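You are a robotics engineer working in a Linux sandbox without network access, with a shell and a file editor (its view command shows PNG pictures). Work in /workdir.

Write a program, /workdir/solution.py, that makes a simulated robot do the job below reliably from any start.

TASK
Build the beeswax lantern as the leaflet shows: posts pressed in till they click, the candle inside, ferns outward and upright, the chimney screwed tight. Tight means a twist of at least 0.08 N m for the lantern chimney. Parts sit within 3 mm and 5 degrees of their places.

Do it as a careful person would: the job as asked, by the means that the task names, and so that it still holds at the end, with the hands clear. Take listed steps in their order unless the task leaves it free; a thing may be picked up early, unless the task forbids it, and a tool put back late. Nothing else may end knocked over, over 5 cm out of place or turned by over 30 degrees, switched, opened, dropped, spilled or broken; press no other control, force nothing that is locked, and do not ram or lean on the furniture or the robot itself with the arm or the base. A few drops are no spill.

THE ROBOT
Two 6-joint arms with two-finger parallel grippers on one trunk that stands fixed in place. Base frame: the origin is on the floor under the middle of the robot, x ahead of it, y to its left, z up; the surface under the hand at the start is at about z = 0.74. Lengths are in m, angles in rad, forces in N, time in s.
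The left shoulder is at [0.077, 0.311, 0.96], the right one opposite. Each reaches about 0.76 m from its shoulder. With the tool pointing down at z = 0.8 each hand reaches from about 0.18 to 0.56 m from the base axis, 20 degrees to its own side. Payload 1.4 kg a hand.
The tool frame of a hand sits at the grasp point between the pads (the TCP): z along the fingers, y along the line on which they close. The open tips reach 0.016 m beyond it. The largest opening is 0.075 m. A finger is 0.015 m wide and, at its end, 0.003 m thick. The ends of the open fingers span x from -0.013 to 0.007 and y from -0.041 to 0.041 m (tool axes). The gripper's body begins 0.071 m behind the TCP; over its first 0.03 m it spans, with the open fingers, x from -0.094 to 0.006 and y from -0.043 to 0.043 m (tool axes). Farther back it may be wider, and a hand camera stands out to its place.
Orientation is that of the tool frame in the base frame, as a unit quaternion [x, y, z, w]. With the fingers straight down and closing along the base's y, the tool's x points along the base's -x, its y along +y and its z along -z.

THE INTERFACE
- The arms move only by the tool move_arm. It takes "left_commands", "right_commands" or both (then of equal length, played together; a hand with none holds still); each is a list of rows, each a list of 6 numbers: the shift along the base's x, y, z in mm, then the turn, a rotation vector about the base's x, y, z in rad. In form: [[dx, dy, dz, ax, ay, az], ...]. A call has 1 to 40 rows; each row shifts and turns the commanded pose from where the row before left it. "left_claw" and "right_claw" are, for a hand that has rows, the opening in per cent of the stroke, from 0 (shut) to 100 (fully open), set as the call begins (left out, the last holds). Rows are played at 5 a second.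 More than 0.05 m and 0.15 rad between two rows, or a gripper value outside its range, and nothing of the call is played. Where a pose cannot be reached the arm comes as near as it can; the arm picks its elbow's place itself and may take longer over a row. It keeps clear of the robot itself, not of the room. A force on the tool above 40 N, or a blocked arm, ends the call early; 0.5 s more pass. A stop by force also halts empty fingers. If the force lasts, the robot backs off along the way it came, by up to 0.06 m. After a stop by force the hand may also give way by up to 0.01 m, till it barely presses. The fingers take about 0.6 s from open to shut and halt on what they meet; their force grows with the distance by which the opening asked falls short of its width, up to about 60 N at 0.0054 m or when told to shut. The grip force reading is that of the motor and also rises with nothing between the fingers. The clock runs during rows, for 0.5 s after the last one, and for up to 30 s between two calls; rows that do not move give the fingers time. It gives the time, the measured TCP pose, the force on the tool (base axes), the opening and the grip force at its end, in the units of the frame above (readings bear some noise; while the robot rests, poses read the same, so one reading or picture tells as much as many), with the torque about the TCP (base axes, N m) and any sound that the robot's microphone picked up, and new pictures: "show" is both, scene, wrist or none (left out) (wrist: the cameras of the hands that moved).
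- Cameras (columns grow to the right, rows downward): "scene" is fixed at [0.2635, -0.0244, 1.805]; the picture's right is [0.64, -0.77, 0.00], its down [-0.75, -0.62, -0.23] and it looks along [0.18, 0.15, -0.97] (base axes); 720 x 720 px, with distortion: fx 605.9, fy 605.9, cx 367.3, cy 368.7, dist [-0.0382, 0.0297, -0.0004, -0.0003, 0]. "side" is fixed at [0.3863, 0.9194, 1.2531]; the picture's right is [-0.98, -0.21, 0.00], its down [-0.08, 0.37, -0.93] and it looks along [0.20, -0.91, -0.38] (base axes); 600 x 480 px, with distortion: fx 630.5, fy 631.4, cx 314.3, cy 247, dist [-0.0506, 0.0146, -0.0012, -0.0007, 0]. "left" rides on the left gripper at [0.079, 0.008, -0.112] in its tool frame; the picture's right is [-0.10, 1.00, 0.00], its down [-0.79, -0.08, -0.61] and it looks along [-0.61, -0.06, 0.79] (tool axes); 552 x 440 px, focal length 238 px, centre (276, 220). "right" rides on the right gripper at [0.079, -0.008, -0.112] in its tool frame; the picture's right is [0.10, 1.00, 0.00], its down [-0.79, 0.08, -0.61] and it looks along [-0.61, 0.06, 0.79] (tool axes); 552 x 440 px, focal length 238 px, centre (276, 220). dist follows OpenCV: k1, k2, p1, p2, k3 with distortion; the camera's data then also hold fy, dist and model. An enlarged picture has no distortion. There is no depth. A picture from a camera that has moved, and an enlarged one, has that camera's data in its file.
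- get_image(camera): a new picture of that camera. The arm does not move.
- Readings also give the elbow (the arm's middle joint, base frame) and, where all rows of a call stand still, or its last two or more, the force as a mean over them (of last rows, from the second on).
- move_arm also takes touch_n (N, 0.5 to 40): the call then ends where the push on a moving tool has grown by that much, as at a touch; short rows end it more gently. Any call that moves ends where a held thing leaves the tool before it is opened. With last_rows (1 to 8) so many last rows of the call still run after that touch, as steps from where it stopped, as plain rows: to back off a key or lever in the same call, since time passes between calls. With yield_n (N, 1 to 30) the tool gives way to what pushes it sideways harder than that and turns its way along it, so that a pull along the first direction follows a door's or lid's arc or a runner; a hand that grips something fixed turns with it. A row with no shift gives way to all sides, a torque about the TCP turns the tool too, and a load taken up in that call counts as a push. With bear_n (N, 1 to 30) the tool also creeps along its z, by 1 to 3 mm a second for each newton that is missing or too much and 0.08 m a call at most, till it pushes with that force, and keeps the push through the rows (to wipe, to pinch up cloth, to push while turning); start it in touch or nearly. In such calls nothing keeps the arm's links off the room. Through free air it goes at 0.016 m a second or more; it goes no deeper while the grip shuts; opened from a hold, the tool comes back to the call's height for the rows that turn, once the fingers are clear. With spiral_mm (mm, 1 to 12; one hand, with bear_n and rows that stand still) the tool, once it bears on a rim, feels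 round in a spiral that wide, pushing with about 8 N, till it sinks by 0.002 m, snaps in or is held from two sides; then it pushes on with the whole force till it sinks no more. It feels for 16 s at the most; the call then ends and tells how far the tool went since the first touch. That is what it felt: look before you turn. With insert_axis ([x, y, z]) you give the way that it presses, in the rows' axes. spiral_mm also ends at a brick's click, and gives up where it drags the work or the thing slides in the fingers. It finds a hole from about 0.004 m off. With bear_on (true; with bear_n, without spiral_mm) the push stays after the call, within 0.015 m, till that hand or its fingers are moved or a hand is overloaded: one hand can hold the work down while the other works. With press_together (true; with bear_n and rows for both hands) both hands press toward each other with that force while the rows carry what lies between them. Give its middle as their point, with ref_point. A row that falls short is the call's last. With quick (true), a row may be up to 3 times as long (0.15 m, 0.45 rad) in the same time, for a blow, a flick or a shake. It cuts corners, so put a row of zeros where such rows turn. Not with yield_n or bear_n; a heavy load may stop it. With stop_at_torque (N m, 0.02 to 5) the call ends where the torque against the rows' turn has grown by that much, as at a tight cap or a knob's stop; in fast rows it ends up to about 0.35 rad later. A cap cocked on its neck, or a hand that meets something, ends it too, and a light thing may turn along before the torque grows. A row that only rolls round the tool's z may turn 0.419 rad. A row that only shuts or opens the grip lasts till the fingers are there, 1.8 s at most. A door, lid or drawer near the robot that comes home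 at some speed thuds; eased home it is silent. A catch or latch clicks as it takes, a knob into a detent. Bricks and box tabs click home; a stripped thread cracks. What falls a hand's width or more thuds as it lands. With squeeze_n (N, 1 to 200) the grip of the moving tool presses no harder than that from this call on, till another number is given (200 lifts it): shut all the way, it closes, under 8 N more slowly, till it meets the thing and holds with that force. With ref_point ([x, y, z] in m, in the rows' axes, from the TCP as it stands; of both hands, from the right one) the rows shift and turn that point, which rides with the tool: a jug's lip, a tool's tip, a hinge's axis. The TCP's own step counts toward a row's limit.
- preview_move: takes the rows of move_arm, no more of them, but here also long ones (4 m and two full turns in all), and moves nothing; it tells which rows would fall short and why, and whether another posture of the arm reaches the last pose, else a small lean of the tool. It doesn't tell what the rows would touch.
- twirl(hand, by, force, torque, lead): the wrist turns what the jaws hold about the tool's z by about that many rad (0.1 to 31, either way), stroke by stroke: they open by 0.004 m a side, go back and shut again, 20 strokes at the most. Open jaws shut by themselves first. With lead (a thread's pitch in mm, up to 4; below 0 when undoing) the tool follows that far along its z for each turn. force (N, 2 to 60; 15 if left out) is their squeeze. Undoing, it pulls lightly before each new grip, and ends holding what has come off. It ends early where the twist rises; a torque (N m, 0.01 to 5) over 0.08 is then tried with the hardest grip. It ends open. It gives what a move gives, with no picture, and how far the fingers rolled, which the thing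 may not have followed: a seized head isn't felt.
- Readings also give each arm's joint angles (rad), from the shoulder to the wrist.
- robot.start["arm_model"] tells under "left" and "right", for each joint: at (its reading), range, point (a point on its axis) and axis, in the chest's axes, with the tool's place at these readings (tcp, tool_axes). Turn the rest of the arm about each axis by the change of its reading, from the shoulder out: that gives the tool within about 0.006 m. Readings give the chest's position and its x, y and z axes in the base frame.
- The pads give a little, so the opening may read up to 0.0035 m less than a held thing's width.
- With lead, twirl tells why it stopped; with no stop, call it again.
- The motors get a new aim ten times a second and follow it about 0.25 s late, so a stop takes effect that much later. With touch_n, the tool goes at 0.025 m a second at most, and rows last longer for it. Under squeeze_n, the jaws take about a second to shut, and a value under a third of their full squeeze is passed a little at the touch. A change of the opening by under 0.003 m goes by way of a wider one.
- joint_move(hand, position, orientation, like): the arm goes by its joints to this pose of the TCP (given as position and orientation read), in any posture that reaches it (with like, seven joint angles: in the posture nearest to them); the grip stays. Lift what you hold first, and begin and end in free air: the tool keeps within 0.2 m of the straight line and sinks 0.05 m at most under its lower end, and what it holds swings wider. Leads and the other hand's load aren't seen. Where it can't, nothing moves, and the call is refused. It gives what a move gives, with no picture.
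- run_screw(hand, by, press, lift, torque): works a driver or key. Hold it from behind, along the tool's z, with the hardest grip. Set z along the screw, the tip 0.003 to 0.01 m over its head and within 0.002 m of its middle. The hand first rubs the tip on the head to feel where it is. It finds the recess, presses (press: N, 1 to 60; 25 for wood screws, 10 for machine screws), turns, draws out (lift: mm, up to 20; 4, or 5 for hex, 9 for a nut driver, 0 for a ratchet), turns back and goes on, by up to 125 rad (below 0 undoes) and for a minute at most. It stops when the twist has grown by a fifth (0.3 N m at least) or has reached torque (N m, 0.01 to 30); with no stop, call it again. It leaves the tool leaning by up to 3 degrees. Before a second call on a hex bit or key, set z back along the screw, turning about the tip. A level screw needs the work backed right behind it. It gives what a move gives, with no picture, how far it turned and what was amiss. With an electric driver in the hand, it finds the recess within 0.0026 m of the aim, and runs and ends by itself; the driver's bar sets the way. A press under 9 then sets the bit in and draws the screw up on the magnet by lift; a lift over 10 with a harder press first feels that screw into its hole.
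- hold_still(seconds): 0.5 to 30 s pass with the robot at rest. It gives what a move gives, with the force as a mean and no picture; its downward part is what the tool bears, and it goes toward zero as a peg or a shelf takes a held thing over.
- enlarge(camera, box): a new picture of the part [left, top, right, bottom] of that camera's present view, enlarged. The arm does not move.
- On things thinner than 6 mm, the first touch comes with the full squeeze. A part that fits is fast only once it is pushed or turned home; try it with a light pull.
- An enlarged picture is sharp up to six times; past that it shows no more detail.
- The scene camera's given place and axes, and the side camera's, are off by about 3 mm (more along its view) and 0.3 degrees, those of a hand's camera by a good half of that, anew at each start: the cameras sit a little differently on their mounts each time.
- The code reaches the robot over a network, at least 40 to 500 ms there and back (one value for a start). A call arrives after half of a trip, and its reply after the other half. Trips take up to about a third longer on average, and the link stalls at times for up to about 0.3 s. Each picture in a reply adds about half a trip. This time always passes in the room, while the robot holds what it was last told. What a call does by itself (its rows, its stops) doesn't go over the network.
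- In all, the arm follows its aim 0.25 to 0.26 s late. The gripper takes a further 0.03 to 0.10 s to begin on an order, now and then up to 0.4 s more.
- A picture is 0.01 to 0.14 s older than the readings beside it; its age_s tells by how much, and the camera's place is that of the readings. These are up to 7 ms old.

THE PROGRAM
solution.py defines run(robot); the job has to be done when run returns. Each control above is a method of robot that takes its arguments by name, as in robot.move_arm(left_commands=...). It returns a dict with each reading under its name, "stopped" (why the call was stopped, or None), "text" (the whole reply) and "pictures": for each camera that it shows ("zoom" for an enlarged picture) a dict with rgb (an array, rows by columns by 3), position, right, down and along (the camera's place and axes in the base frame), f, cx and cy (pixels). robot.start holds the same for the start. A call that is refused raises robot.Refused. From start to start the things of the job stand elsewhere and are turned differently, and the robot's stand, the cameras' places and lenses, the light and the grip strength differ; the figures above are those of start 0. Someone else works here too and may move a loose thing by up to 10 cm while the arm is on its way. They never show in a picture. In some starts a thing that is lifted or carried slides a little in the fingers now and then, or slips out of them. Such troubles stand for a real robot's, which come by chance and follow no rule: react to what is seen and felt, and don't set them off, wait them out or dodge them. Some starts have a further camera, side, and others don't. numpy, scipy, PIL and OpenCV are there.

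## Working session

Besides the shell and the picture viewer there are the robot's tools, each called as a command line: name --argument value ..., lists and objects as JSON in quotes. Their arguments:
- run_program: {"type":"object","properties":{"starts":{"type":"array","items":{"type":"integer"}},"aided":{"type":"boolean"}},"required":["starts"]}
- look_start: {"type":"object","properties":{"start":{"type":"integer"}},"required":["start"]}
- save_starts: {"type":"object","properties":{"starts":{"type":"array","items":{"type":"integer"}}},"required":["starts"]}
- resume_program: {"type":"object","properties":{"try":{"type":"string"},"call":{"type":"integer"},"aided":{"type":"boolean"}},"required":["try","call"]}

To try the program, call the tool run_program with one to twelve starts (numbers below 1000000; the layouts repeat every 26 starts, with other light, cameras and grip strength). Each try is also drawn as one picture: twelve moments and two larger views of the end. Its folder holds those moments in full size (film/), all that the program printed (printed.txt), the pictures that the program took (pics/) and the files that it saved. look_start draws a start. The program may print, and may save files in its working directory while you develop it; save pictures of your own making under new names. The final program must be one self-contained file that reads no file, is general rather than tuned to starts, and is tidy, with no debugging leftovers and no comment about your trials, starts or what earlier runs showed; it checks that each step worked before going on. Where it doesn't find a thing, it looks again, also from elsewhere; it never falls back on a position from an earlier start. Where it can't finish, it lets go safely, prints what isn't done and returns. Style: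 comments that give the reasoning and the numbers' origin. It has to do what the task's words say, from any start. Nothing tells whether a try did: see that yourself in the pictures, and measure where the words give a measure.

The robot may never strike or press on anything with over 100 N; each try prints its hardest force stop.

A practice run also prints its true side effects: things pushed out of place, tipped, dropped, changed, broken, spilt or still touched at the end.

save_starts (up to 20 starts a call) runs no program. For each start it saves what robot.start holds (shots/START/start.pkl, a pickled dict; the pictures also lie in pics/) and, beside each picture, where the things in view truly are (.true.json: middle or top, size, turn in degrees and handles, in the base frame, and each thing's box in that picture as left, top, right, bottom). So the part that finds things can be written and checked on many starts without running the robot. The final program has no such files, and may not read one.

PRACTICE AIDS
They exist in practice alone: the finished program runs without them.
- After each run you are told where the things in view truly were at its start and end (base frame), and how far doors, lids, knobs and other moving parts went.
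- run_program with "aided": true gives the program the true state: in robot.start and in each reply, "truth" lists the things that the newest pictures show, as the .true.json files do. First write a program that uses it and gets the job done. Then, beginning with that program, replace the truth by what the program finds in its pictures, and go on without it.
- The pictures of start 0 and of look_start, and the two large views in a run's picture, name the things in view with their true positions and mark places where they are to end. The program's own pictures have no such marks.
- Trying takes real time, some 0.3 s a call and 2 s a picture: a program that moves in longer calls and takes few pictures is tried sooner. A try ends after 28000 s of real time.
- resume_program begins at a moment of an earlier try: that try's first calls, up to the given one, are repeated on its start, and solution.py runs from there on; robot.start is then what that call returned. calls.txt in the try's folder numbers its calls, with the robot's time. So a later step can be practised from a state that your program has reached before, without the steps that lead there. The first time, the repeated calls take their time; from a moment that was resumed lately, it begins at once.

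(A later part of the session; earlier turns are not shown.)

```bash
cd /workdir; cat src/00_head.py src/10_geometry.py src/20_shapes.py src/25_parts.py
```

```text
"""Builds the beeswax lantern."""
import itertools
import math

import cv2
import numpy as np
from numpy.linalg import norm
from scipy.linalg import block_diag
from scipy.spatial import ConvexHull
from scipy.spatial.transform import Rotation


# ---------------------------------------------------------------------------
# Poses and the arms' kinematics
# ---------------------------------------------------------------------------
TABLE = 0.74
SIDE = {"left": 1.0, "right": -1.0}
OTHER = {"left": "right", "right": "left"}
DEG = np.pi / 180
UPRIGHT = np.array([0.0, 0.0, 1.0])
POINT_DOWN = np.diag([-1.0, 1.0, -1.0])     # the tool's axes with the fingers down

# Link lengths and joint ranges as robot.start["arm_model"] gives them.
UPPER_ARM = 0.264
FOREARM = np.hypot(0.245, 0.06)
FOREARM_BEND = np.arctan2(0.06, 0.245)
WRIST_DROP = 0.074
WRIST_TO_TCP = np.array([0.044, 0.0, 0.1663])
JOINT_LOW = np.array([-2.583, -1.536, 0.035, -1.536, 0.035, -2.059])
JOINT_HIGH = np.array([3.019, 2.059, 3.054, 1.536, 3.107, 2.059])


def rot_x(a):
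    c, s = math.cos(a), math.sin(a)
    return np.array([[1, 0, 0], [0, c, -s], [0, s, c]])


def rot_y(a):
    c, s = math.cos(a), math.sin(a)
    return np.array([[c, 0, s], [0, 1, 0], [-s, 0, c]])


def rot_z(a):
    c, s = math.cos(a), math.sin(a)
    return np.array([[c, -s, 0], [s, c, 0], [0, 0, 1]])


def rotation(vector):
    return cv2.Rodrigues(np.asarray(vector, float))[0]


def rotation_vector(R):
    return Rotation.from_matrix(R).as_rotvec()


def pose(R=None, p=(0, 0, 0)):
    T = np.eye(4)
    if R is not None:
        T[:3, :3] = R
    T[:3, 3] = p
    return T


def shift(x=0.0, y=0.0, z=0.0):
    return pose(None, (x, y, z))


def standing(x, y, yaw, z=TABLE):
    return pose(rot_z(yaw), (x, y, z))


def inverse(T):
    return pose(T[:3, :3].T, -T[:3, :3].T @ T[:3, 3])


def apply(T, points):
    return np.asarray(points) @ T[:3, :3].T + T[:3, 3]


def nudge(step):
    """The pose of a small step: three shifts, then a rotation vector."""
    return pose(rotation(step[3:]), step[:3])


def step_of(T):
    return np.concatenate([T[:3, 3], rotation_vector(T[:3, :3])])


def gap(A, B):
    """Distance and angle between two poses."""
    return norm(A[:3, 3] - B[:3, 3]), norm(rotation_vector(A[:3, :3].T @ B[:3, :3]))


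def between(A, B, part):
    turn = rotation_vector(B[:3, :3] @ A[:3, :3].T)
    return pose(rotation(turn * part) @ A[:3, :3], A[:3, 3] + (B[:3, 3] - A[:3, 3]) * part)


def yaw_of(T):
    return math.atan2(T[1, 0] - T[0, 1], T[0, 0] + T[1, 1])


def lean_of(T):
    return math.acos(min(1.0, max(-1.0, T[2, 2])))


def wrap(angle, period=2 * np.pi):
    return (angle + period / 2) % period - period / 2


def unit(v):
    return v / np.maximum(norm(v, axis=-1, keepdims=True), 1e-12)


def tool_axes(heading, tilt):
    """Fingers tilted from straight down toward `heading`; they close level."""
    return rot_z(heading) @ rot_y(-tilt) @ POINT_DOWN


def shoulder(hand):
    return np.array([0.06, 0.3 * SIDE[hand], 0.96])


def bearing(hand, point):
    d = np.asarray(point)[:2] - shoulder(hand)[:2]
    return math.atan2(d[1], d[0])


def chain(hand, q):
    """The tool's pose, and a point on and the direction of each joint's axis."""
    s = SIDE[hand]
    R1 = rot_z(-s * q[0])
    p2 = shoulder(hand) + R1[:, 0] * 0.02
    R2 = R1 @ rot_y(q[1])
    p3 = p2 + R2[:, 2] * UPPER_ARM
    R3 = R2 @ rot_y(q[2] - np.pi / 2)
    p4 = p3 + R3 @ (0.245, 0, 0.06)
    R4 = R3 @ rot_y(q[3] - np.pi / 2)
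    p5 = p4 - R4[:, 2] * WRIST_DROP
    R5 = R4 @ rot_x(s * (q[4] - np.pi / 2))
    R = R5 @ rot_z(s * q[5]) @ POINT_DOWN
    points = np.array([shoulder(hand), p2, p3, p4, p5, p5])
    axes = np.array([-s * UPRIGHT, R1[:, 1], R1[:, 1], R1[:, 1], s * R4[:, 0], s * R5[:, 2]])
    return pose(R, p5 + R @ WRIST_TO_TCP), points, axes


def forward(hand, q):
    return chain(hand, q)[0]


def jacobian(hand, q):
    """The TCP's shift and turn (base axes) for each joint's turn."""
    T, points, axes = chain(hand, q)
    return np.vstack([np.cross(axes, T[:3, 3] - points).T, axes.T])


def solve_joints(hand, T):
    """Joint angles (elbow up) for a tool pose, and the reach to spare in m."""
    s, R = SIDE[hand], T[:3, :3]
    w = T[:3, 3] - R @ WRIST_TO_TCP - shoulder(hand)
    swing = math.atan2(w[1], w[0])
    M = rot_z(-swing) @ R @ POINT_DOWN
    pitch = math.atan2(M[0, 2], M[2, 2])
    sway = -math.asin(min(1.0, max(-1.0, M[1, 2])))
    roll = math.atan2(M[1, 0], M[1, 1])
    r = math.hypot(w[0], w[1]) - 0.02 + WRIST_DROP * math.sin(pitch)
    z = w[2] + WRIST_DROP * math.cos(pitch)
    d = math.hypot(r, z)
    bend = math.acos(min(1.0, max(-1.0, (d * d - UPPER_ARM ** 2 - FOREARM ** 2) / (2 * UPPER_ARM * FOREARM))))
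    q2 = math.atan2(r, z) - math.atan2(FOREARM * math.sin(bend), UPPER_ARM + FOREARM * math.cos(bend))
    q3 = bend + FOREARM_BEND
    q = np.array([-s * swing, q2, q3, pitch - q2 - q3 + np.pi, s * sway + np.pi / 2, s * roll])
    return q, UPPER_ARM + FOREARM - d


def within_range(q):
    """The nearest joint angles inside the ranges, with the elbow not quite straight."""
    low = np.maximum(JOINT_LOW, (-np.inf, -np.inf, FOREARM_BEND + 0.1, -np.inf, -np.inf, -np.inf))
    return np.clip(q, low + 0.01, JOINT_HIGH - 0.01)


def ease_of(q, spare):
    """How far joint angles lie inside the arm's range, in rad; below 0 is out of reach.

    0.1 m of spare reach counts as 1 rad.
    """
    return min((q - JOINT_LOW).min(), (JOINT_HIGH - q).min(), spare * 10)


# ---------------------------------------------------------------------------
# Shapes: convex solids that hide things, and the edges that a picture shows
# ---------------------------------------------------------------------------
class Solid:
    """A convex body, as its corners and the planes round it."""

    def __init__(self, corners, planes=None):
        self.corners = np.asarray(corners, float)
        if planes is None:
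            planes = np.unique(ConvexHull(self.corners).equations.round(6), axis=0)
        self.planes = planes
        self.middle = self.corners.mean(0)
        self.radius = norm(self.corners - self.middle, axis=1).max()

    def moved(self, T):
        normals = self.planes[:, :3] @ T[:3, :3].T
        return Solid(apply(T, self.corners), np.c_[normals, self.planes[:, 3] - normals @ T[:3, 3]])

    def hides(self, eye, points, grow):
        """Whether the way from the eye to each point leads through the solid."""
        rays = points - eye
        length = norm(rays, axis=1)
        to_middle = self.middle - eye
        along = rays @ to_middle / length
        reach = self.radius + max(grow, 0) * 2
        near = (to_middle @ to_middle - along ** 2 < reach ** 2) & (along - reach < length)
        hidden = np.zeros(len(points), bool)
        if near.any():
            rate = rays[near] @ self.planes[:, :3].T
            rate[rate == 0] = 1e-12
            t = -(self.planes[:, :3] @ eye + self.planes[:, 3] - grow) / rate
            enter = np.where(rate < 0, t, 0).max(1)
            leave = np.where(rate > 0, t, 1).min(1)
            hidden[near] = enter < np.minimum(leave, 1)
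        return hidden


def block(x, y, z):
    return Solid(list(itertools.product(x, y, z)))


def ring_points(radius, z, count, centre=(0, 0)):
    a = np.arange(count) * 2 * np.pi / count
    return np.c_[centre[0] + radius * np.cos(a), centre[1] + radius * np.sin(a), np.full(count, z)]


def drum(r0, z0, r1, z1, count=16):
    return Solid(np.vstack([ring_points(r0, z0, count), ring_points(r1, z1, count)]))


class Shape:
    """Edges as points with their direction, round flanks, solids, and bounds to keep clear of."""

    def __init__(self):
        self.points = np.zeros((0, 3))
        self.tangents = np.zeros((0, 3))
        self.weights = np.zeros(0)
        self.flanks = []
        self.solids = []
        self.bounds = []

    def bound(self, x, y, z, T=np.eye(4)):
        ends = np.array([x, y, z], float)
        self.bounds.append((T @ shift(*ends.mean(1)), abs(ends[:, 1] - ends[:, 0]) / 2))
        return self

    def skin(self, spacing=0.012):
        """Points spread over the surfaces of the bounds."""
        points = []
        for T, half in self.bounds:
            grid = np.array(list(itertools.product(*[np.linspace(-h, h, math.ceil(2 * h / spacing) + 1) for h in half])))
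            points.append(apply(T, grid[(abs(grid) >= half - 1e-9).any(1)]))
        return np.vstack(points)

    def _add(self, points, tangents, weight):
        self.points = np.vstack([self.points, points])
        self.tangents = np.vstack([self.tangents, np.broadcast_to(tangents, points.shape)])
        self.weights = np.append(self.weights, np.broadcast_to(weight, len(points)))

    def line(self, a, b, spacing, weight=1.0):
        a, b = np.asarray(a, float), np.asarray(b, float)
        count = max(1, round(norm(b - a) / spacing))
        self._add(a + np.outer((np.arange(count) + 0.5) / count, b - a), unit(b - a), weight)

    def rectangle(self, x, y, z, spacing, weight=1.0):
        corners = [(x[0], y[0], z), (x[1], y[0], z), (x[1], y[1], z), (x[0], y[1], z)]
        for k in range(4):
            self.line(corners[k - 1], corners[k], spacing, weight)

    def circle(self, radius, z, count, centre=(0, 0), weight=1.0):
        spokes = ring_points(1, 0, count)
        self._add(ring_points(radius, z, count, centre), np.cross(UPRIGHT, spokes), weight)

    def box(self, x, y, z, spacing, foot=1.0):
        """A block with its edges; `foot` weighs those that a shadow may blur."""
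        self.solids.append(block(x, y, z))
        self.rectangle(x, y, z[1], spacing)
        if foot:
            self.rectangle(x, y, z[0], spacing, foot)
        for cx, cy in itertools.product(x, y):
            self.line((cx, cy, z[0]), (cx, cy, z[1]), spacing)

    def flank(self, radius, z0, z1, count):
        """An upright cylinder's two outlines, which depend on the viewpoint."""
        self.flanks.append((np.eye(4), radius, z0 + (np.arange(count) + 0.5) / count * (z1 - z0)))

    def include(self, other, T):
        self._add(apply(T, other.points), other.tangents @ T[:3, :3].T, other.weights)
        self.flanks += [(T @ F, radius, heights) for F, radius, heights in other.flanks]
        self.solids += [solid.moved(T) for solid in other.solids]
        self.bounds += [(T @ B, half) for B, half in other.bounds]
        return self

    def edges_from(self, eye):
        """Points, directions and weights of the edges, seen from `eye` (own axes)."""
        points, tangents, weights = [self.points], [self.tangents], [self.weights]
        for F, radius, heights in self.flanks:
            e = apply(inverse(F), eye)
            spread = math.acos(min(1.0, radius / max(math.hypot(e[0], e[1]), 1e-9)))
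            for a in math.atan2(e[1], e[0]) + np.array([-spread, spread]):
                line = np.c_[np.full((len(heights), 2), (radius * math.cos(a), radius * math.sin(a))), heights]
                points.append(apply(F, line))
                tangents.append(np.tile(F[:3, 2], (len(heights), 1)))
                weights.append(np.ones(len(heights)))
        return np.vstack(points), np.vstack(tangents), np.concatenate(weights)


# The parts' sizes in m, measured in enlarged pictures. Each part's origin is
# the middle of its underside, with z up.
CORNERS = [(1, 1), (-1, 1), (-1, -1), (1, -1)]
BASE_HALF, BASE_HEIGHT = 0.07, 0.026
SOCKET_AT = 0.052                   # sockets, pins and the roof's holes, from the middle
SOCKET_MOUTH, WELL_MOUTH, WELL_DEPTH = 0.0075, 0.0235, 0.006
POST_HALF, GROOVE_HALF, GROOVE_DEPTH = 0.0088, 0.0029, 0.005
TENON_HALF, TENON = 0.0058, 0.012
POST_TOP, PIN_TOP, PIN_RADIUS = 0.122, 0.132, 0.003
PANE_HALF, PANE_THICK, PANE_HEIGHT = 0.047, 0.0045, 0.108
ROOF_HALF, ROOF_THICK, RING_TOP = 0.066, 0.010, 0.013
RING_INNER, RING_OUTER = 0.0205, 0.027
CANDLE_RADIUS, CANDLE_HEIGHT = 0.022, 0.05
CHIMNEY_RADIUS, CHIMNEY_HEIGHT = 0.026, 0.044


def span(middle, half):
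    return middle - half, middle + half


def base_shape():
    shape = Shape()
    shape.box(span(0, BASE_HALF), span(0, BASE_HALF), (0, BASE_HEIGHT), 0.005, foot=0.5)
    for sx, sy in CORNERS:
        x, y = sx * SOCKET_AT, sy * SOCKET_AT
        shape.rectangle(span(x, SOCKET_MOUTH), span(y, SOCKET_MOUTH), BASE_HEIGHT, 0.004)
    shape.circle(WELL_MOUTH, BASE_HEIGHT, 28, weight=0.5)
    return shape.bound(span(0, BASE_HALF), span(0, BASE_HALF), (0, BASE_HEIGHT))


def post_shape():
    shape = Shape()
    for sx, sy in CORNERS:
        shape.box(sorted((sx * GROOVE_HALF, sx * POST_HALF)), sorted((sy * GROOVE_HALF, sy * POST_HALF)),
                  (TENON, POST_TOP), 0.008)
    core = span(0, POST_HALF - GROOVE_DEPTH)
    shape.solids.append(block(core, core, (TENON, POST_TOP)))
    shape.box(span(0, TENON_HALF), span(0, TENON_HALF), (0, TENON), 0.004)
    shape.flank(PIN_RADIUS, POST_TOP, PIN_TOP - 0.003, 3)
    shape.bound(span(0, PIN_RADIUS), span(0, PIN_RADIUS), (POST_TOP, PIN_TOP))
    return shape.bound(span(0, POST_HALF), span(0, POST_HALF), (0, POST_TOP))


def pane_shape():
    shape = Shape()
    shape.box(span(0, PANE_HALF), span(0, PANE_THICK / 2), (0, PANE_HEIGHT), 0.005)
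    return shape.bound(span(0, PANE_HALF), span(0, PANE_THICK / 2), (0, PANE_HEIGHT))


def roof_shape():
    shape = Shape()
    shape.box(span(0, ROOF_HALF), span(0, ROOF_HALF), (0, ROOF_THICK), 0.005, foot=0.7)
    shape.circle(RING_OUTER, RING_TOP, 32)
    shape.circle(RING_INNER, ROOF_THICK + 0.001, 24, weight=0.5)
    for sx, sy in CORNERS:
        shape.circle(0.0033, ROOF_THICK, 8, (sx * SOCKET_AT, sy * SOCKET_AT))
    return shape.bound(span(0, ROOF_HALF), span(0, ROOF_HALF), (0, RING_TOP))


def candle_shape():
    shape = Shape()
    shape.solids.append(drum(CANDLE_RADIUS, 0, CANDLE_RADIUS, CANDLE_HEIGHT, 24))
    shape.circle(CANDLE_RADIUS, 0, 32)
    shape.circle(CANDLE_RADIUS, CANDLE_HEIGHT, 32)
    shape.circle(0.0195, CANDLE_HEIGHT, 32, weight=0.5)
    shape.flank(CANDLE_RADIUS, 0, CANDLE_HEIGHT, 12)
    return shape.bound(span(0, CANDLE_RADIUS), span(0, CANDLE_RADIUS), (0, CANDLE_HEIGHT))


def chimney_shape():
    shape = Shape()
    shape.solids += [drum(CHIMNEY_RADIUS, 0.007, CHIMNEY_RADIUS, 0.023, 24), drum(0.025, 0.035, 0.001, CHIMNEY_HEIGHT, 24)]
    shape.circle(CHIMNEY_RADIUS, 0.007, 32)
    shape.circle(CHIMNEY_RADIUS, 0.023, 32)
    shape.circle(0.025, 0.035, 32)
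    shape.flank(CHIMNEY_RADIUS, 0.007, 0.023, 8)
    return shape.bound(span(0, CHIMNEY_RADIUS), span(0, CHIMNEY_RADIUS), (0, CHIMNEY_HEIGHT))


def post_holder_shape():
    shape = Shape()
    shape.box(span(0, 0.095), span(0, 0.026), (0, 0.02), 0.006, foot=0.5)
    return shape.bound(span(0, 0.095), span(0, 0.026), (0, 0.02))


def pane_holder_shape():
    shape = Shape()
    shape.box(span(0, 0.04), span(0, 0.08), (0, 0.026), 0.006, foot=0.5)
    return shape.bound(span(0, 0.04), span(0, 0.08), (0, 0.026))


def rest_shape():
    shape = Shape()
    for x in (-0.035, 0.035):
        shape.box(span(x, 0.006), span(0, 0.05), (0, 0.012), 0.006, foot=0)
    shape.box(span(0, 0.029), span(0, 0.006), (0, 0.012), 0.006, foot=0)
    return shape.bound(span(0, 0.041), span(0, 0.05), (0, 0.012))


def leaflet_shape():
    """A board that leans back by 36 degrees from its lower edge; its bounds have 0.01 m to spare."""
    shape, lean = Shape(), pose(rot_y(36 * DEG))
    extent = (-0.01, 0.04), span(0, 0.225), (0, 0.34)
    shape.solids.append(block((0, 0.002), span(0, 0.21), (0, 0.33)).moved(lean))
    return shape.bound(*extent, lean).bound((0.05, 0.2), span(0, 0.22), (0, 0.1))


def trunk_shape():
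    """The robot's slab, the arms' pedestals and the pole, as the scene camera shows them."""
    shape = Shape()
    for extent in [((-0.15, 0.168), span(0, 0.425), (0.84, 0.89)), (span(-0.04, 0.04), span(0, 0.04), (0.89, 1.8)),
                   (span(0.06, 0.045), span(0.3, 0.045), (0.89, 1.0)), (span(0.06, 0.045), span(-0.3, 0.045), (0.89, 1.0))]:
        shape.bound(*extent)
        shape.solids.append(block(*extent))
    return shape


SHAPES = {"base": base_shape(), "post": post_shape(), "pane": pane_shape(), "roof": roof_shape(),
          "candle": candle_shape(), "chimney": chimney_shape(), "post holder": post_holder_shape(),
          "pane holder": pane_holder_shape(), "roof rest": rest_shape(), "leaflet": leaflet_shape(),
          "trunk": trunk_shape()}


# A finger is a plate that widens toward the tool's -x and thickens outward
# from its tip to the gripper's body: z, its two edges in x, and its thickness,
# as an enlarged picture of the hand shows them.
FINGER_LEVELS = np.array([(-0.072, -0.092, 0.008, 0.025), (-0.062, -0.092, 0.008, 0.025),
                          (-0.040, -0.052, 0.007, 0.016), (-0.012, -0.030, 0.005, 0.007),
                          (0.016, -0.009, 0.003, 0.003)])
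FINGER_TIP = 0.016
FULL_OPENING = 0.075


def finger_solids(side):
    slices = [[(x, side * y, z) for x in (x0, x1) for y in (0, thick)] for z, x0, x1, thick in FINGER_LEVELS]
    return [Solid(a + b) for a, b in zip(slices, slices[1:])]


def finger_skin():
    points = []
    for z in np.linspace(-0.066, FINGER_TIP, 11):
        x0, x1, thick = (np.interp(z, FINGER_LEVELS[:, 0], column) for column in FINGER_LEVELS.T[1:])
        points += [(x, y, z) for x in np.linspace(x0, x1, math.ceil((x1 - x0) / 0.012) + 1) for y in (0, thick)]
    return np.array(points)


def palm_shape():
    """The gripper's body, the wrist behind it and the camera on its rod."""
    shape = Shape()
    for x, y, z in [((-0.094, 0.008), (-0.044, 0.044), (-0.098, -0.071)),
                    ((-0.092, -0.014), (-0.031, 0.031), (-0.2, -0.098)),
                    ((-0.014, 0.07), (-0.01, 0.01), (-0.14, -0.12)),
                    ((0.07, 0.102), (-0.02, 0.02), (-0.135, -0.103))]:
        shape.bound(x, y, z)
    shape.solids = [block(*(B[:3, 3, None] + np.outer(half, (-1, 1)))) for B, half in shape.bounds[:2]]
    return shape


FINGERS = {side: finger_solids(side) for side in (1, -1)}
FINGER_SKIN = finger_skin()
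PALM = palm_shape()
PALM_SKIN = PALM.skin(0.016)


def gripper_shape(opening):
    shape = Shape().include(PALM, np.eye(4))
    shape.solids += [s.moved(shift(y=side * opening / 2)) for side in FINGERS for s in FINGERS[side]]
    shape.bound((-0.094, 0.008), span(0, opening / 2 + 0.025), (-0.071, -0.03))
    return shape.bound((-0.045, 0.008), span(0, opening / 2 + 0.012), (-0.03, FINGER_TIP))


def gripper_skin(opening):
    finger = FINGER_SKIN + (0, opening / 2, 0)
    return np.vstack([PALM_SKIN, finger, finger * (1, -1, 1)])
```

```bash
cd /workdir; cat src/30_vision.py src/35_survey.py
```

```text
# ---------------------------------------------------------------------------
# Measuring: shapes are fitted to the edges in pictures
# ---------------------------------------------------------------------------
class Frame:
    """A pose in its parent's axes, or in the base frame if it has none."""

    def __init__(self, T, parent=None):
        self.T, self.parent = T.copy(), parent

    def world(self):
        return self.T if self.parent is None else self.parent.world() @ self.T

    def lineage(self):
        return [self] + (self.parent.lineage() if self.parent else [])

    def attach(self, parent):
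        """From now on it rides with `parent`."""
        self.T = self.world() if parent is None else inverse(parent.world()) @ self.world()
        self.parent = parent


class Body(Frame):
    """A frame with a shape. `margin` widens it where it hides other things."""
    margin = 0.0005
    doubt = None        # the spread of its pose, till it has been seen from close by

    def __init__(self, kind, T, parent=None, shape=None):
        super().__init__(T, parent)
        self.kind, self.shape = kind, shape or SHAPES[kind]


BORDER = 121     # px round a picture's edge maps, so that a search may slide past them


class View:
    """A picture and the frame of the camera that took it."""

    def __init__(self, picture, frame):
        self.frame = frame
        self.f, self.cx, self.cy = picture["f"], picture["cx"], picture["cy"]
        image = picture["rgb"]
        if "dist" in picture:
            K = np.array([[self.f, 0, self.cx], [0, picture["fy"], self.cy], [0, 0, 1]])
            ideal = np.array([[self.f, 0, self.cx], [0, self.f, self.cy], [0, 0, 1]])
            image = cv2.undistort(image, K, np.asarray(picture["dist"], float), None, ideal)
        self.image = cv2.GaussianBlur(image.astype(np.float32), (0, 0), 0.7)
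        self.height, self.width = image.shape[:2]
        self.maps = {}

    def project(self, points):
        """Pixels and depths of points in the base frame."""
        local = apply(inverse(self.frame.world()), points)
        depth = np.maximum(local[..., 2], 1e-3)
        return local[..., :2] / depth[..., None] * self.f + (self.cx, self.cy), depth

    def on_level(self, pixels, z):
        """Where the rays through these pixels meet the height z."""
        C = self.frame.world()
        pixels = np.asarray(pixels, float)
        rays = np.concatenate([(pixels - (self.cx, self.cy)) / self.f, np.ones_like(pixels[..., :1])], -1)
        rays = rays @ C[:3, :3].T
        return C[:3, 3] + rays * ((z - C[2, 3]) / rays[..., 2:])

    def inside(self, pixels, margin=3):
        return ((pixels >= margin) & (pixels < (self.width - margin, self.height - margin))).all(-1)

    def edge_maps(self, scale):
        """For eight directions, how clear a colour step across each one the reduced picture has."""
        if scale not in self.maps:
            image = cv2.resize(self.image, None, fx=scale, fy=scale, interpolation=cv2.INTER_AREA)
            gx = cv2.Sobel(image, cv2.CV_32F, 1, 0, scale=1 / 8)
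            gy = cv2.Sobel(image, cv2.CV_32F, 0, 1, scale=1 / 8)
            xx, yy, xy = (gx * gx).sum(2), (gy * gy).sum(2), (gx * gy).sum(2)
            total = xx + yy + 1e-6
            contrast = np.sqrt(total) / (image.mean(2) + 25)
            shares = [(math.cos(a) ** 2 * xx + math.sin(a) ** 2 * yy + math.sin(2 * a) * xy) / total
                      for a in np.arange(8) * np.pi / 8]
            maps = np.float32([contrast / (contrast + 0.15) * share ** 4 for share in shares])
            self.maps = {scale: np.pad(maps, ((0, 0), (BORDER, BORDER), (BORDER, BORDER)), constant_values=maps.mean() * 2)}
        return self.maps[scale]

    def colours(self, pixels):
        """The colours at a two-dimensional array of places (pixel middles lie at .5)."""
        pixels = (pixels - 0.5).astype(np.float32)
        return cv2.remap(self.image, pixels, None, cv2.INTER_LINEAR, borderMode=cv2.BORDER_REPLICATE)


def camera_pose(picture):
    axes = np.column_stack([picture["right"], picture["down"], picture["along"]])
    u, _, vt = np.linalg.svd(axes)
    return pose(u @ vt, picture["position"])


def zoom(robot, camera, pixels, size, least):
    """An enlarged picture that holds the pixels and is at least `least` px wide."""
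    size = np.array(size, float)
    low, high = np.clip(pixels.min(0), 0, size), np.clip(pixels.max(0), 0, size)
    half = size / 2 * min(1.0, max(((high - low + 12) / size).max(), least / size[0]))
    middle = np.clip((low + high) / 2, half, size - half)
    box = np.concatenate([middle - half, middle + half]).round().astype(int).tolist()
    return robot.enlarge(camera=camera, box=box)["pictures"]["zoom"]


def unhidden(eye, points, bodies, owner=None):
    """Which points (base frame) no body hides from the eye."""
    seen = np.ones(len(points), bool)
    for body in bodies:
        back = inverse(body.world())
        local_eye, local = apply(back, eye), apply(back, points)
        # A body's own edges lie on its surface, so it is taken a little smaller.
        grow = -0.0002 if body is owner else body.margin
        for solid in body.shape.solids:
            seen &= ~solid.hides(local_eye, local, grow)
    return seen


class Edges:
    """The edge points of one body that one view should show."""

    def __init__(self, view, body, screens):
        self.view, self.body = view, body
        T, eye = body.world(), view.frame.world()[:3, 3]
        points, tangents, weights = body.shape.edges_from(apply(inverse(T), eye))
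        world = apply(T, points)
        pixels, depth = view.project(world)
        # An edge that runs nearly along the line of sight has no direction in the picture.
        across = norm(np.cross(tangents @ T[:3, :3].T, unit(world - eye)), axis=1)
        keep = view.inside(pixels) & (depth > 0.02) & (across > 0.25)
        keep[keep] = unhidden(eye, world[keep], screens, body)
        self.points, self.tangents, self.weights = points[keep], tangents[keep], weights[keep]
        self.found = self.pixels = self.normals = np.zeros((0, 2))
        self.strength = np.zeros(0)

    def place(self):
        T = self.body.world()
        self.world = apply(T, self.points)
        self.pixels, self.depth = self.view.project(self.world)
        ahead = self.view.project(apply(T, self.points + self.tangents * 1e-4))[0]
        along = unit(ahead - self.pixels)
        self.normals = np.c_[-along[:, 1], along[:, 0]]

    def search(self, reach):
        """Finds for each point the clearest colour step within `reach` (m) across it."""
        self.place()
        window = np.clip(reach * self.view.f / self.depth, 1.2, 30)
        half = int(window.max() * 2) + 4
        offsets = np.arange(-half, half + 1) * 0.5
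        along = np.c_[self.normals[:, 1], -self.normals[:, 0]]
        line = self.pixels[:, None] + self.normals[:, None] * offsets[None, :, None]
        profile = sum(self.view.colours(line + along[:, None] * s) for s in (-2, -1, 0, 1, 2)) / 5
        step = norm(profile[:, 2:] - profile[:, :-2], axis=2)
        # A step counts relative to the brightness round it, so that dark parts keep their edges.
        contrast = (step / (profile[:, 1:-1].mean(2) + 25))[:, 1:-1]
        offsets = offsets[2:-2]
        left, middle, right = step[:, :-2], step[:, 1:-1], step[:, 2:]
        peak = (middle >= left) & (middle > right) & (abs(offsets) <= window[:, None])
        clear = contrast / (contrast + 0.12)
        merit = np.where(peak, clear * np.exp(-0.5 * (offsets / window[:, None] * 1.3) ** 2), 0)
        best, rows = merit.argmax(1), np.arange(len(merit))
        a, b, c = left[rows, best], middle[rows, best], right[rows, best]
        offset = offsets[best] + 0.25 * np.clip((a - c) / np.minimum(a - 2 * b + c, -1e-6), -1, 1)
        self.found = self.pixels + self.normals * offset[:, None]
        self.strength = np.where(merit[rows, best] > 0, np.clip(contrast[rows, best] / 0.1 - 0.25, 0, 1), 0)
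        self.window = window

    def misses(self):
        return ((self.found - self.pixels) * self.normals).sum(1)

    def close(self):
        return abs(self.misses()) < np.maximum(0.8, 0.0004 * self.view.f / self.depth)

    def slopes(self, frames):
        """How each point moves across its edge as each free frame is nudged."""
        C = self.view.frame.world()
        flat = (self.pixels - (self.view.cx, self.view.cy)) / self.view.f
        push = np.c_[self.normals, -(self.normals * flat).sum(1)] * (self.view.f / self.depth)[:, None]
        push = push @ C[:3, :3].T
        J = np.zeros((len(push), 6 * len(frames)))
        for k, frame in enumerate(frames):
            sign = (frame in self.body.lineage()) - (frame in self.view.frame.lineage())
            if sign:
                T = frame.world()
                own = push @ T[:3, :3]
                J[:, 6 * k:6 * k + 6] = sign * np.c_[own, np.cross(apply(inverse(T), self.world), own)]
        return J


def direction_bins(normals):
    return np.round(np.arctan2(normals[:, 1], normals[:, 0]) / (np.pi / 8)).astype(int) % 8


class Fit:
    """Moves frames till the bodies' edges lie on those in the views.

    `free` tells for each frame that may move how sure its present pose is:
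    the standard deviations of three shifts and three turns in its own axes,
    or their covariance. `screens` are further bodies that may hide edges.
    """

    def __init__(self, views, bodies, screens, free):
        self.views, self.bodies = list(views), list(bodies)
        self.screens = self.bodies + [s for s in screens if s not in self.bodies]
        self.frames = list(free)
        self.spreads = [np.diag(np.square(s)) if np.ndim(s) == 1 else s for s in free.values()]
        self.expected = [f.T for f in self.frames]
        self.prior = block_diag(*[np.linalg.inv(s) for s in self.spreads])
        self.information = self.prior
        self.sets = []

    def visible(self, views, bodies):
        sets = [Edges(view, body, self.screens) for view in views for body in bodies]
        return [edges for edges in sets if len(edges.points)]

    def refine(self, reaches=(0.004, 0.0025, 0.0015, 0.001, 0.0007)):
        """Gauss-Newton steps, with the edges sought within an ever shorter reach (m)."""
        for stage, reach in enumerate(reaches):
            if stage % 2 == 0:
                self.sets = self.visible(self.views, self.bodies)
            for edges in self.sets:
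                edges.search(reach)
            for _ in range(3):
                H, g = self.prior, -self.prior @ np.concatenate([self.change(f) for f in self.frames])
                for edges in self.sets:
                    edges.place()
                    miss = edges.misses()
                    # Cauchy weights drop the points that caught a foreign edge.
                    weight = edges.weights * edges.strength / (1 + (miss / (0.35 * edges.window)) ** 2)
                    # Errors along one edge go together, so a point counts as if 1 px off.
                    weight = weight / np.maximum(1.0, 0.3 * edges.window) ** 2
                    J = edges.slopes(self.frames)
                    H = H + J.T @ (J * weight[:, None])
                    g = g + J.T @ (miss * weight)
                self.information = H
                for frame, step in zip(self.frames, np.linalg.solve(H, g).reshape(-1, 6)):
                    frame.T = frame.T @ nudge(step)
        for edges in self.sets:
            edges.place()
        return self

    def change(self, frame):
        return step_of(inverse(self.expected[self.frames.index(frame)]) @ frame.T)

    def doubt(self, frame):
        k = 6 * self.frames.index(frame)
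        return np.linalg.inv(self.information)[k:k + 6, k:k + 6]

    def undo(self):
        for frame, T in zip(self.frames, self.expected):
            frame.T = T

    def support(self, bodies=None, views=None):
        """The share of the expected edge points that were found in place, and their number."""
        hits = total = 0.0
        for edges in self.sets:
            if edges.body in (bodies or self.bodies) and edges.view in (views or self.views):
                hits += (edges.weights * edges.strength * edges.close()).sum()
                total += edges.weights.sum()
        return hits / max(total, 1e-9), total

    def seek(self, frame, bodies, tries, grain):
        """Likely poses of a frame that is too far off for `refine`, best first.

        Poses are drawn from the frame's spread. Each one's edges are slid across
        the first view, reduced to `grain` m a pixel, to where they match best.
        """
        view, start, spread = self.views[0], frame.T, self.spreads[self.frames.index(frame)]
        sets = self.visible([view], bodies)
        if not sets:
            return [start]
        for edges in sets:
            edges.place()
        scale = min(1.0, math.ceil(np.median(np.concatenate([e.depth for e in sets])) / view.f / grain * 20) / 20)
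        root, prior = np.linalg.cholesky(spread), np.linalg.inv(spread)
        sway = np.concatenate([norm(e.slopes([frame]) @ root, axis=1) for e in sets])
        reach = int(np.clip(2.5 * np.percentile(sway, 80) * scale, 3, BORDER // 2))
        windows = np.lib.stride_tricks.sliding_window_view(view.edge_maps(scale), (2 * reach + 1,) * 2, axis=(1, 2))
        weights = np.concatenate([e.weights for e in sets]).astype(np.float32)
        home = np.vstack([e.pixels for e in sets]).mean(0)
        chance = np.random.default_rng(0)
        chosen = chance.permutation(len(weights))[:400]
        found = []
        for attempt in range(tries):
            drawn = root @ chance.normal(size=6) * (attempt > 0)
            frame.T = start @ nudge(drawn)
            for edges in sets:
                edges.place()
            pixels, normals = np.vstack([e.pixels for e in sets]), np.vstack([e.normals for e in sets])
            recentre = home - pixels.mean(0)
            corner = np.floor((pixels[chosen] + recentre) * scale).astype(int) + BORDER - reach
            corner = np.clip(corner, 0, np.array(windows.shape[2:0:-1]) - 1)
            score = np.tensordot(weights[chosen], windows[direction_bins(normals[chosen]), corner[:, 1], corner[:, 0]], 1)
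            row, column = np.unravel_index(score.argmax(), score.shape)
            slide = recentre + (np.array([column, row]) - reach) / scale
            # The pose that the spread makes likeliest among those that slide the edges so.
            J = np.vstack([e.slopes([frame]) for e in sets]) * scale * 0.3
            change = np.linalg.solve(J.T @ J + prior, J.T @ (normals @ slide) * scale * 0.3 - prior @ drawn)
            found.append((score.max(), (pixels.mean(0) + slide) * scale, frame.T @ nudge(change)))
        frame.T = start
        found.sort(key=lambda item: -item[0])
        best = []
        for item in found:
            if len(best) < 3 and item[0] >= 0.8 * found[0][0] and all(norm(item[1] - b[1]) > 2.5 for b in best):
                best.append(item)
        return [item[2] for item in best]

    def locate(self, frame, tries=30, grain=0.001):
        """Seeks a frame, refines from each likely pose and keeps the best outcome."""
        before = [f.T for f in self.frames]
        moving = [b for b in self.bodies if (frame in b.lineage()) != (frame in self.views[0].frame.lineage())]
        outcomes = []
        for guess in self.seek(frame, moving, tries, grain):
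            for f, T in zip(self.frames, before):
                f.T = T
            frame.T = guess
            share, count = self.refine().support(moving)
            outcomes.append((share * count, self.sets, self.information, [f.T for f in self.frames]))
        _, self.sets, self.information, poses = max(outcomes, key=lambda outcome: outcome[0])
        for f, T in zip(self.frames, poses):
            f.T = T
        for edges in self.sets:
            edges.place()
        return self


# ---------------------------------------------------------------------------
# Finding things on the table
# ---------------------------------------------------------------------------
# A colour's tint is its log red/green, log blue/green and log green, less those
# of the table top; that takes out the light's strength and the camera's cast.
WOOD, SLATE, WALNUT = (0, 0, 0), (-0.41, 0.43, -0.53), (-0.08, 0.19, -0.67)
PINE, WAX, BRASS = (-0.19, 0.10, 0.07), (-0.13, -0.28, 0.14), (-0.08, -0.47, 0)
PINK, PAPER = (0.06, 0.45, 0.02), (-0.31, 0.35, 0.55)
TINT_SPREAD = (0.07, 0.09, 0.45)

# What gives a thing away: a tint (None: any but the table's), and the height and radius of its patch.
CUES = {"base": (SLATE, BASE_HEIGHT, 0.07), "roof": (WALNUT, 0.012, 0.065), "candle": (PINK, CANDLE_HEIGHT, 0.018),
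        "chimney": (BRASS, 0.035, 0.024), "pane holder": (WAX, 0.07, 0.07), "post holder": (None, 0.03, 0.08),
        "roof rest": (PINE, 0.012, 0.05)}
PITCH = {"post holder": (0.048, 0, 0), "pane holder": (0, 0.04, 0)}     # from slot to slot
SYMMETRY = {"base": 4, "roof": 4, "candle": 36, "chimney": 36, "pane holder": 2, "post holder": 2, "roof rest": 2}


def surveyed(thing):
    """The spread of a pose found from afar. The roof may lie tilted on its rest."""
    return (0.004, 0.004, 0.005, 0.06, 0.06, 0.04) if thing.kind == "roof" else (0.004, 0.004, 0.0002, 0.002, 0.002, 0.04)


def tints(colours):
    red, green, blue = np.moveaxis(np.log(colours + 8), -1, 0)
    return np.stack([red - green, blue - green, green], -1)


class Chart:
    """A view redrawn from straight above, on a grid over the table."""
    GRID = 0.004
    PLACES = np.stack(np.meshgrid(np.arange(0.16, 1.04, GRID), np.arange(-0.66, 0.66, GRID), indexing="ij"), -1)

    def __init__(self, view):
        self.view = view
        level, shown = self.level(0)
        # The table top fills most of the space ahead of the robot.
        ahead = shown & (abs(self.PLACES - (0.5, 0)) < (0.2, 0.5)).all(-1)
        self.table = np.median(level[ahead], 0) if ahead.any() else np.zeros(3)

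    def level(self, height):
        pixels, depth = self.view.project(np.dstack([self.PLACES, np.full(self.PLACES.shape[:2], TABLE + height)]))
        return tints(self.view.colours(np.clip(pixels, -9, 9999))), self.view.inside(pixels) & (depth > 0.02)

    def likeness(self, tint, height):
        level, shown = self.level(height)
        return np.float32(np.exp(-0.5 * (((level - self.table - tint) / TINT_SPREAD) ** 2).sum(-1)) * shown)

    def offsets(self, reach):
        steps = np.arange(-round(reach / self.GRID), round(reach / self.GRID) + 1) * self.GRID
        return np.stack(np.meshgrid(steps, steps, indexing="ij"), -1)

    @staticmethod
    def mean_over(values, region):
        return cv2.filter2D(values, -1, np.float32(region / region.sum()), borderType=cv2.BORDER_CONSTANT)

    def spots(self, tint, height, radius, taken):
        """The likeliest places of a round patch, leaving out what the bodies in `taken` cover."""
        likeness = self.likeness(tint, height) if tint else np.float32(self.likeness(WOOD, height) < 0.03)
        cells = np.nonzero(likeness > 0.05)
        points = np.c_[self.PLACES[cells], np.full(len(cells[0]), TABLE + height)]
        likeness[cells] *= unhidden(self.view.frame.world()[:3, 3], points - (0, 0, 0.002), taken)
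        distance = norm(self.offsets(radius * 1.6), axis=-1)
        score = self.mean_over(likeness, distance < radius) - self.mean_over(likeness, abs(distance / radius - 1.4) < 0.2)
        found = []
        while len(found) < 4 and score.max() > max([0.04] + [0.4 * s for s, _ in found]):
            found.append((score.max(), self.PLACES[np.unravel_index(score.argmax(), score.shape)]))
            score[norm(self.PLACES - found[-1][1], axis=-1) < radius] = 0
        return [place for _, place in found]

    def leaflet(self):
        """The pose of the leaflet's lower edge: paper behind it, table top before it and at its ends."""
        paper, wood = self.likeness(PAPER, 0), self.likeness(WOOD, 0)
        best = (0.7, None)
        for yaw in np.arange(-45, 46, 2.5) * DEG:
            back, along = np.moveaxis(self.offsets(0.25) @ rot_z(yaw)[:2, :2], -1, 0)
            sheet, ends = abs(along) < 0.21, abs(abs(along) - 0.225) < 0.015
            score = (self.mean_over(paper - wood, sheet & (abs(back - 0.025) < 0.025))
                     + self.mean_over(wood - paper, sheet & (abs(back + 0.012) < 0.012))
                     + self.mean_over(wood - paper, ends & (abs(back - 0.015) < 0.015)) / 2)
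            if score.max() > best[0]:
                best = (score.max(), standing(*self.PLACES[np.unravel_index(score.argmax(), score.shape)], yaw))
        return best[1]

    def front_edge(self):
        """The least x from which the table top is seen to go on."""
        middle = abs(self.PLACES[0, :, 1]) < 0.4
        wooden = (self.likeness(WOOD, 0)[:, middle] > 0.4).mean(1) > 0.35
        return self.PLACES[np.convolve(wooden, np.ones(4), "valid").argmax(), 0, 0]

    def match(self, thing, family, others, T, spread, tries):
        """How well the view shows a thing near a pose, and at which."""
        thing.T = T
        share, count = Fit([self.view], family, others, {thing: spread}).locate(thing, tries, 0.002).support()
        return share * min(1, count / 40), thing.T

    def find(self, thing, family, others):
        """Puts a thing, with what rides on it, where the view shows it best; returns how well it does."""
        before, options = thing.T, [(0.0, thing.T)]
        period = 2 * np.pi / (SYMMETRY[thing.kind] if len(family) in (1, 5) else 1)
        for member in family:
            if member.kind in CUES:
                tint, height, radius = CUES[member.kind]
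                spread = (radius / 5, radius / 5, 0.0002, 0.002, 0.002, 0.06)
                for place in self.spots(tint, height + member.world()[2, 3] - TABLE, radius, others):
                    # Of turns that look alike, the one nearest to the last known is taken.
                    for turn in wrap(np.arange(0, period - 0.01, 10 * DEG), period):
                        T = standing(*place, yaw_of(before) + turn, before[2, 3])
                        options.append(self.match(thing, family, others, T, spread, 1))
                    if max(score for score, _ in options) > 0.7:
                        break
        score, thing.T = max(options, key=lambda option: option[0])
        if score:
            # A holder matches nearly as well one slot farther on.
            slots = {tuple(np.multiply(PITCH.get(thing.kind, (0, 0, 0)), k)) for k in (-1, 0, 1)}
            poses = [thing.T @ shift(*slot) for slot in slots]
            options = [self.match(thing, family, others, T, surveyed(thing), 12) for T in poses]
            score, thing.T = max(options, key=lambda option: option[0])
        return score
```

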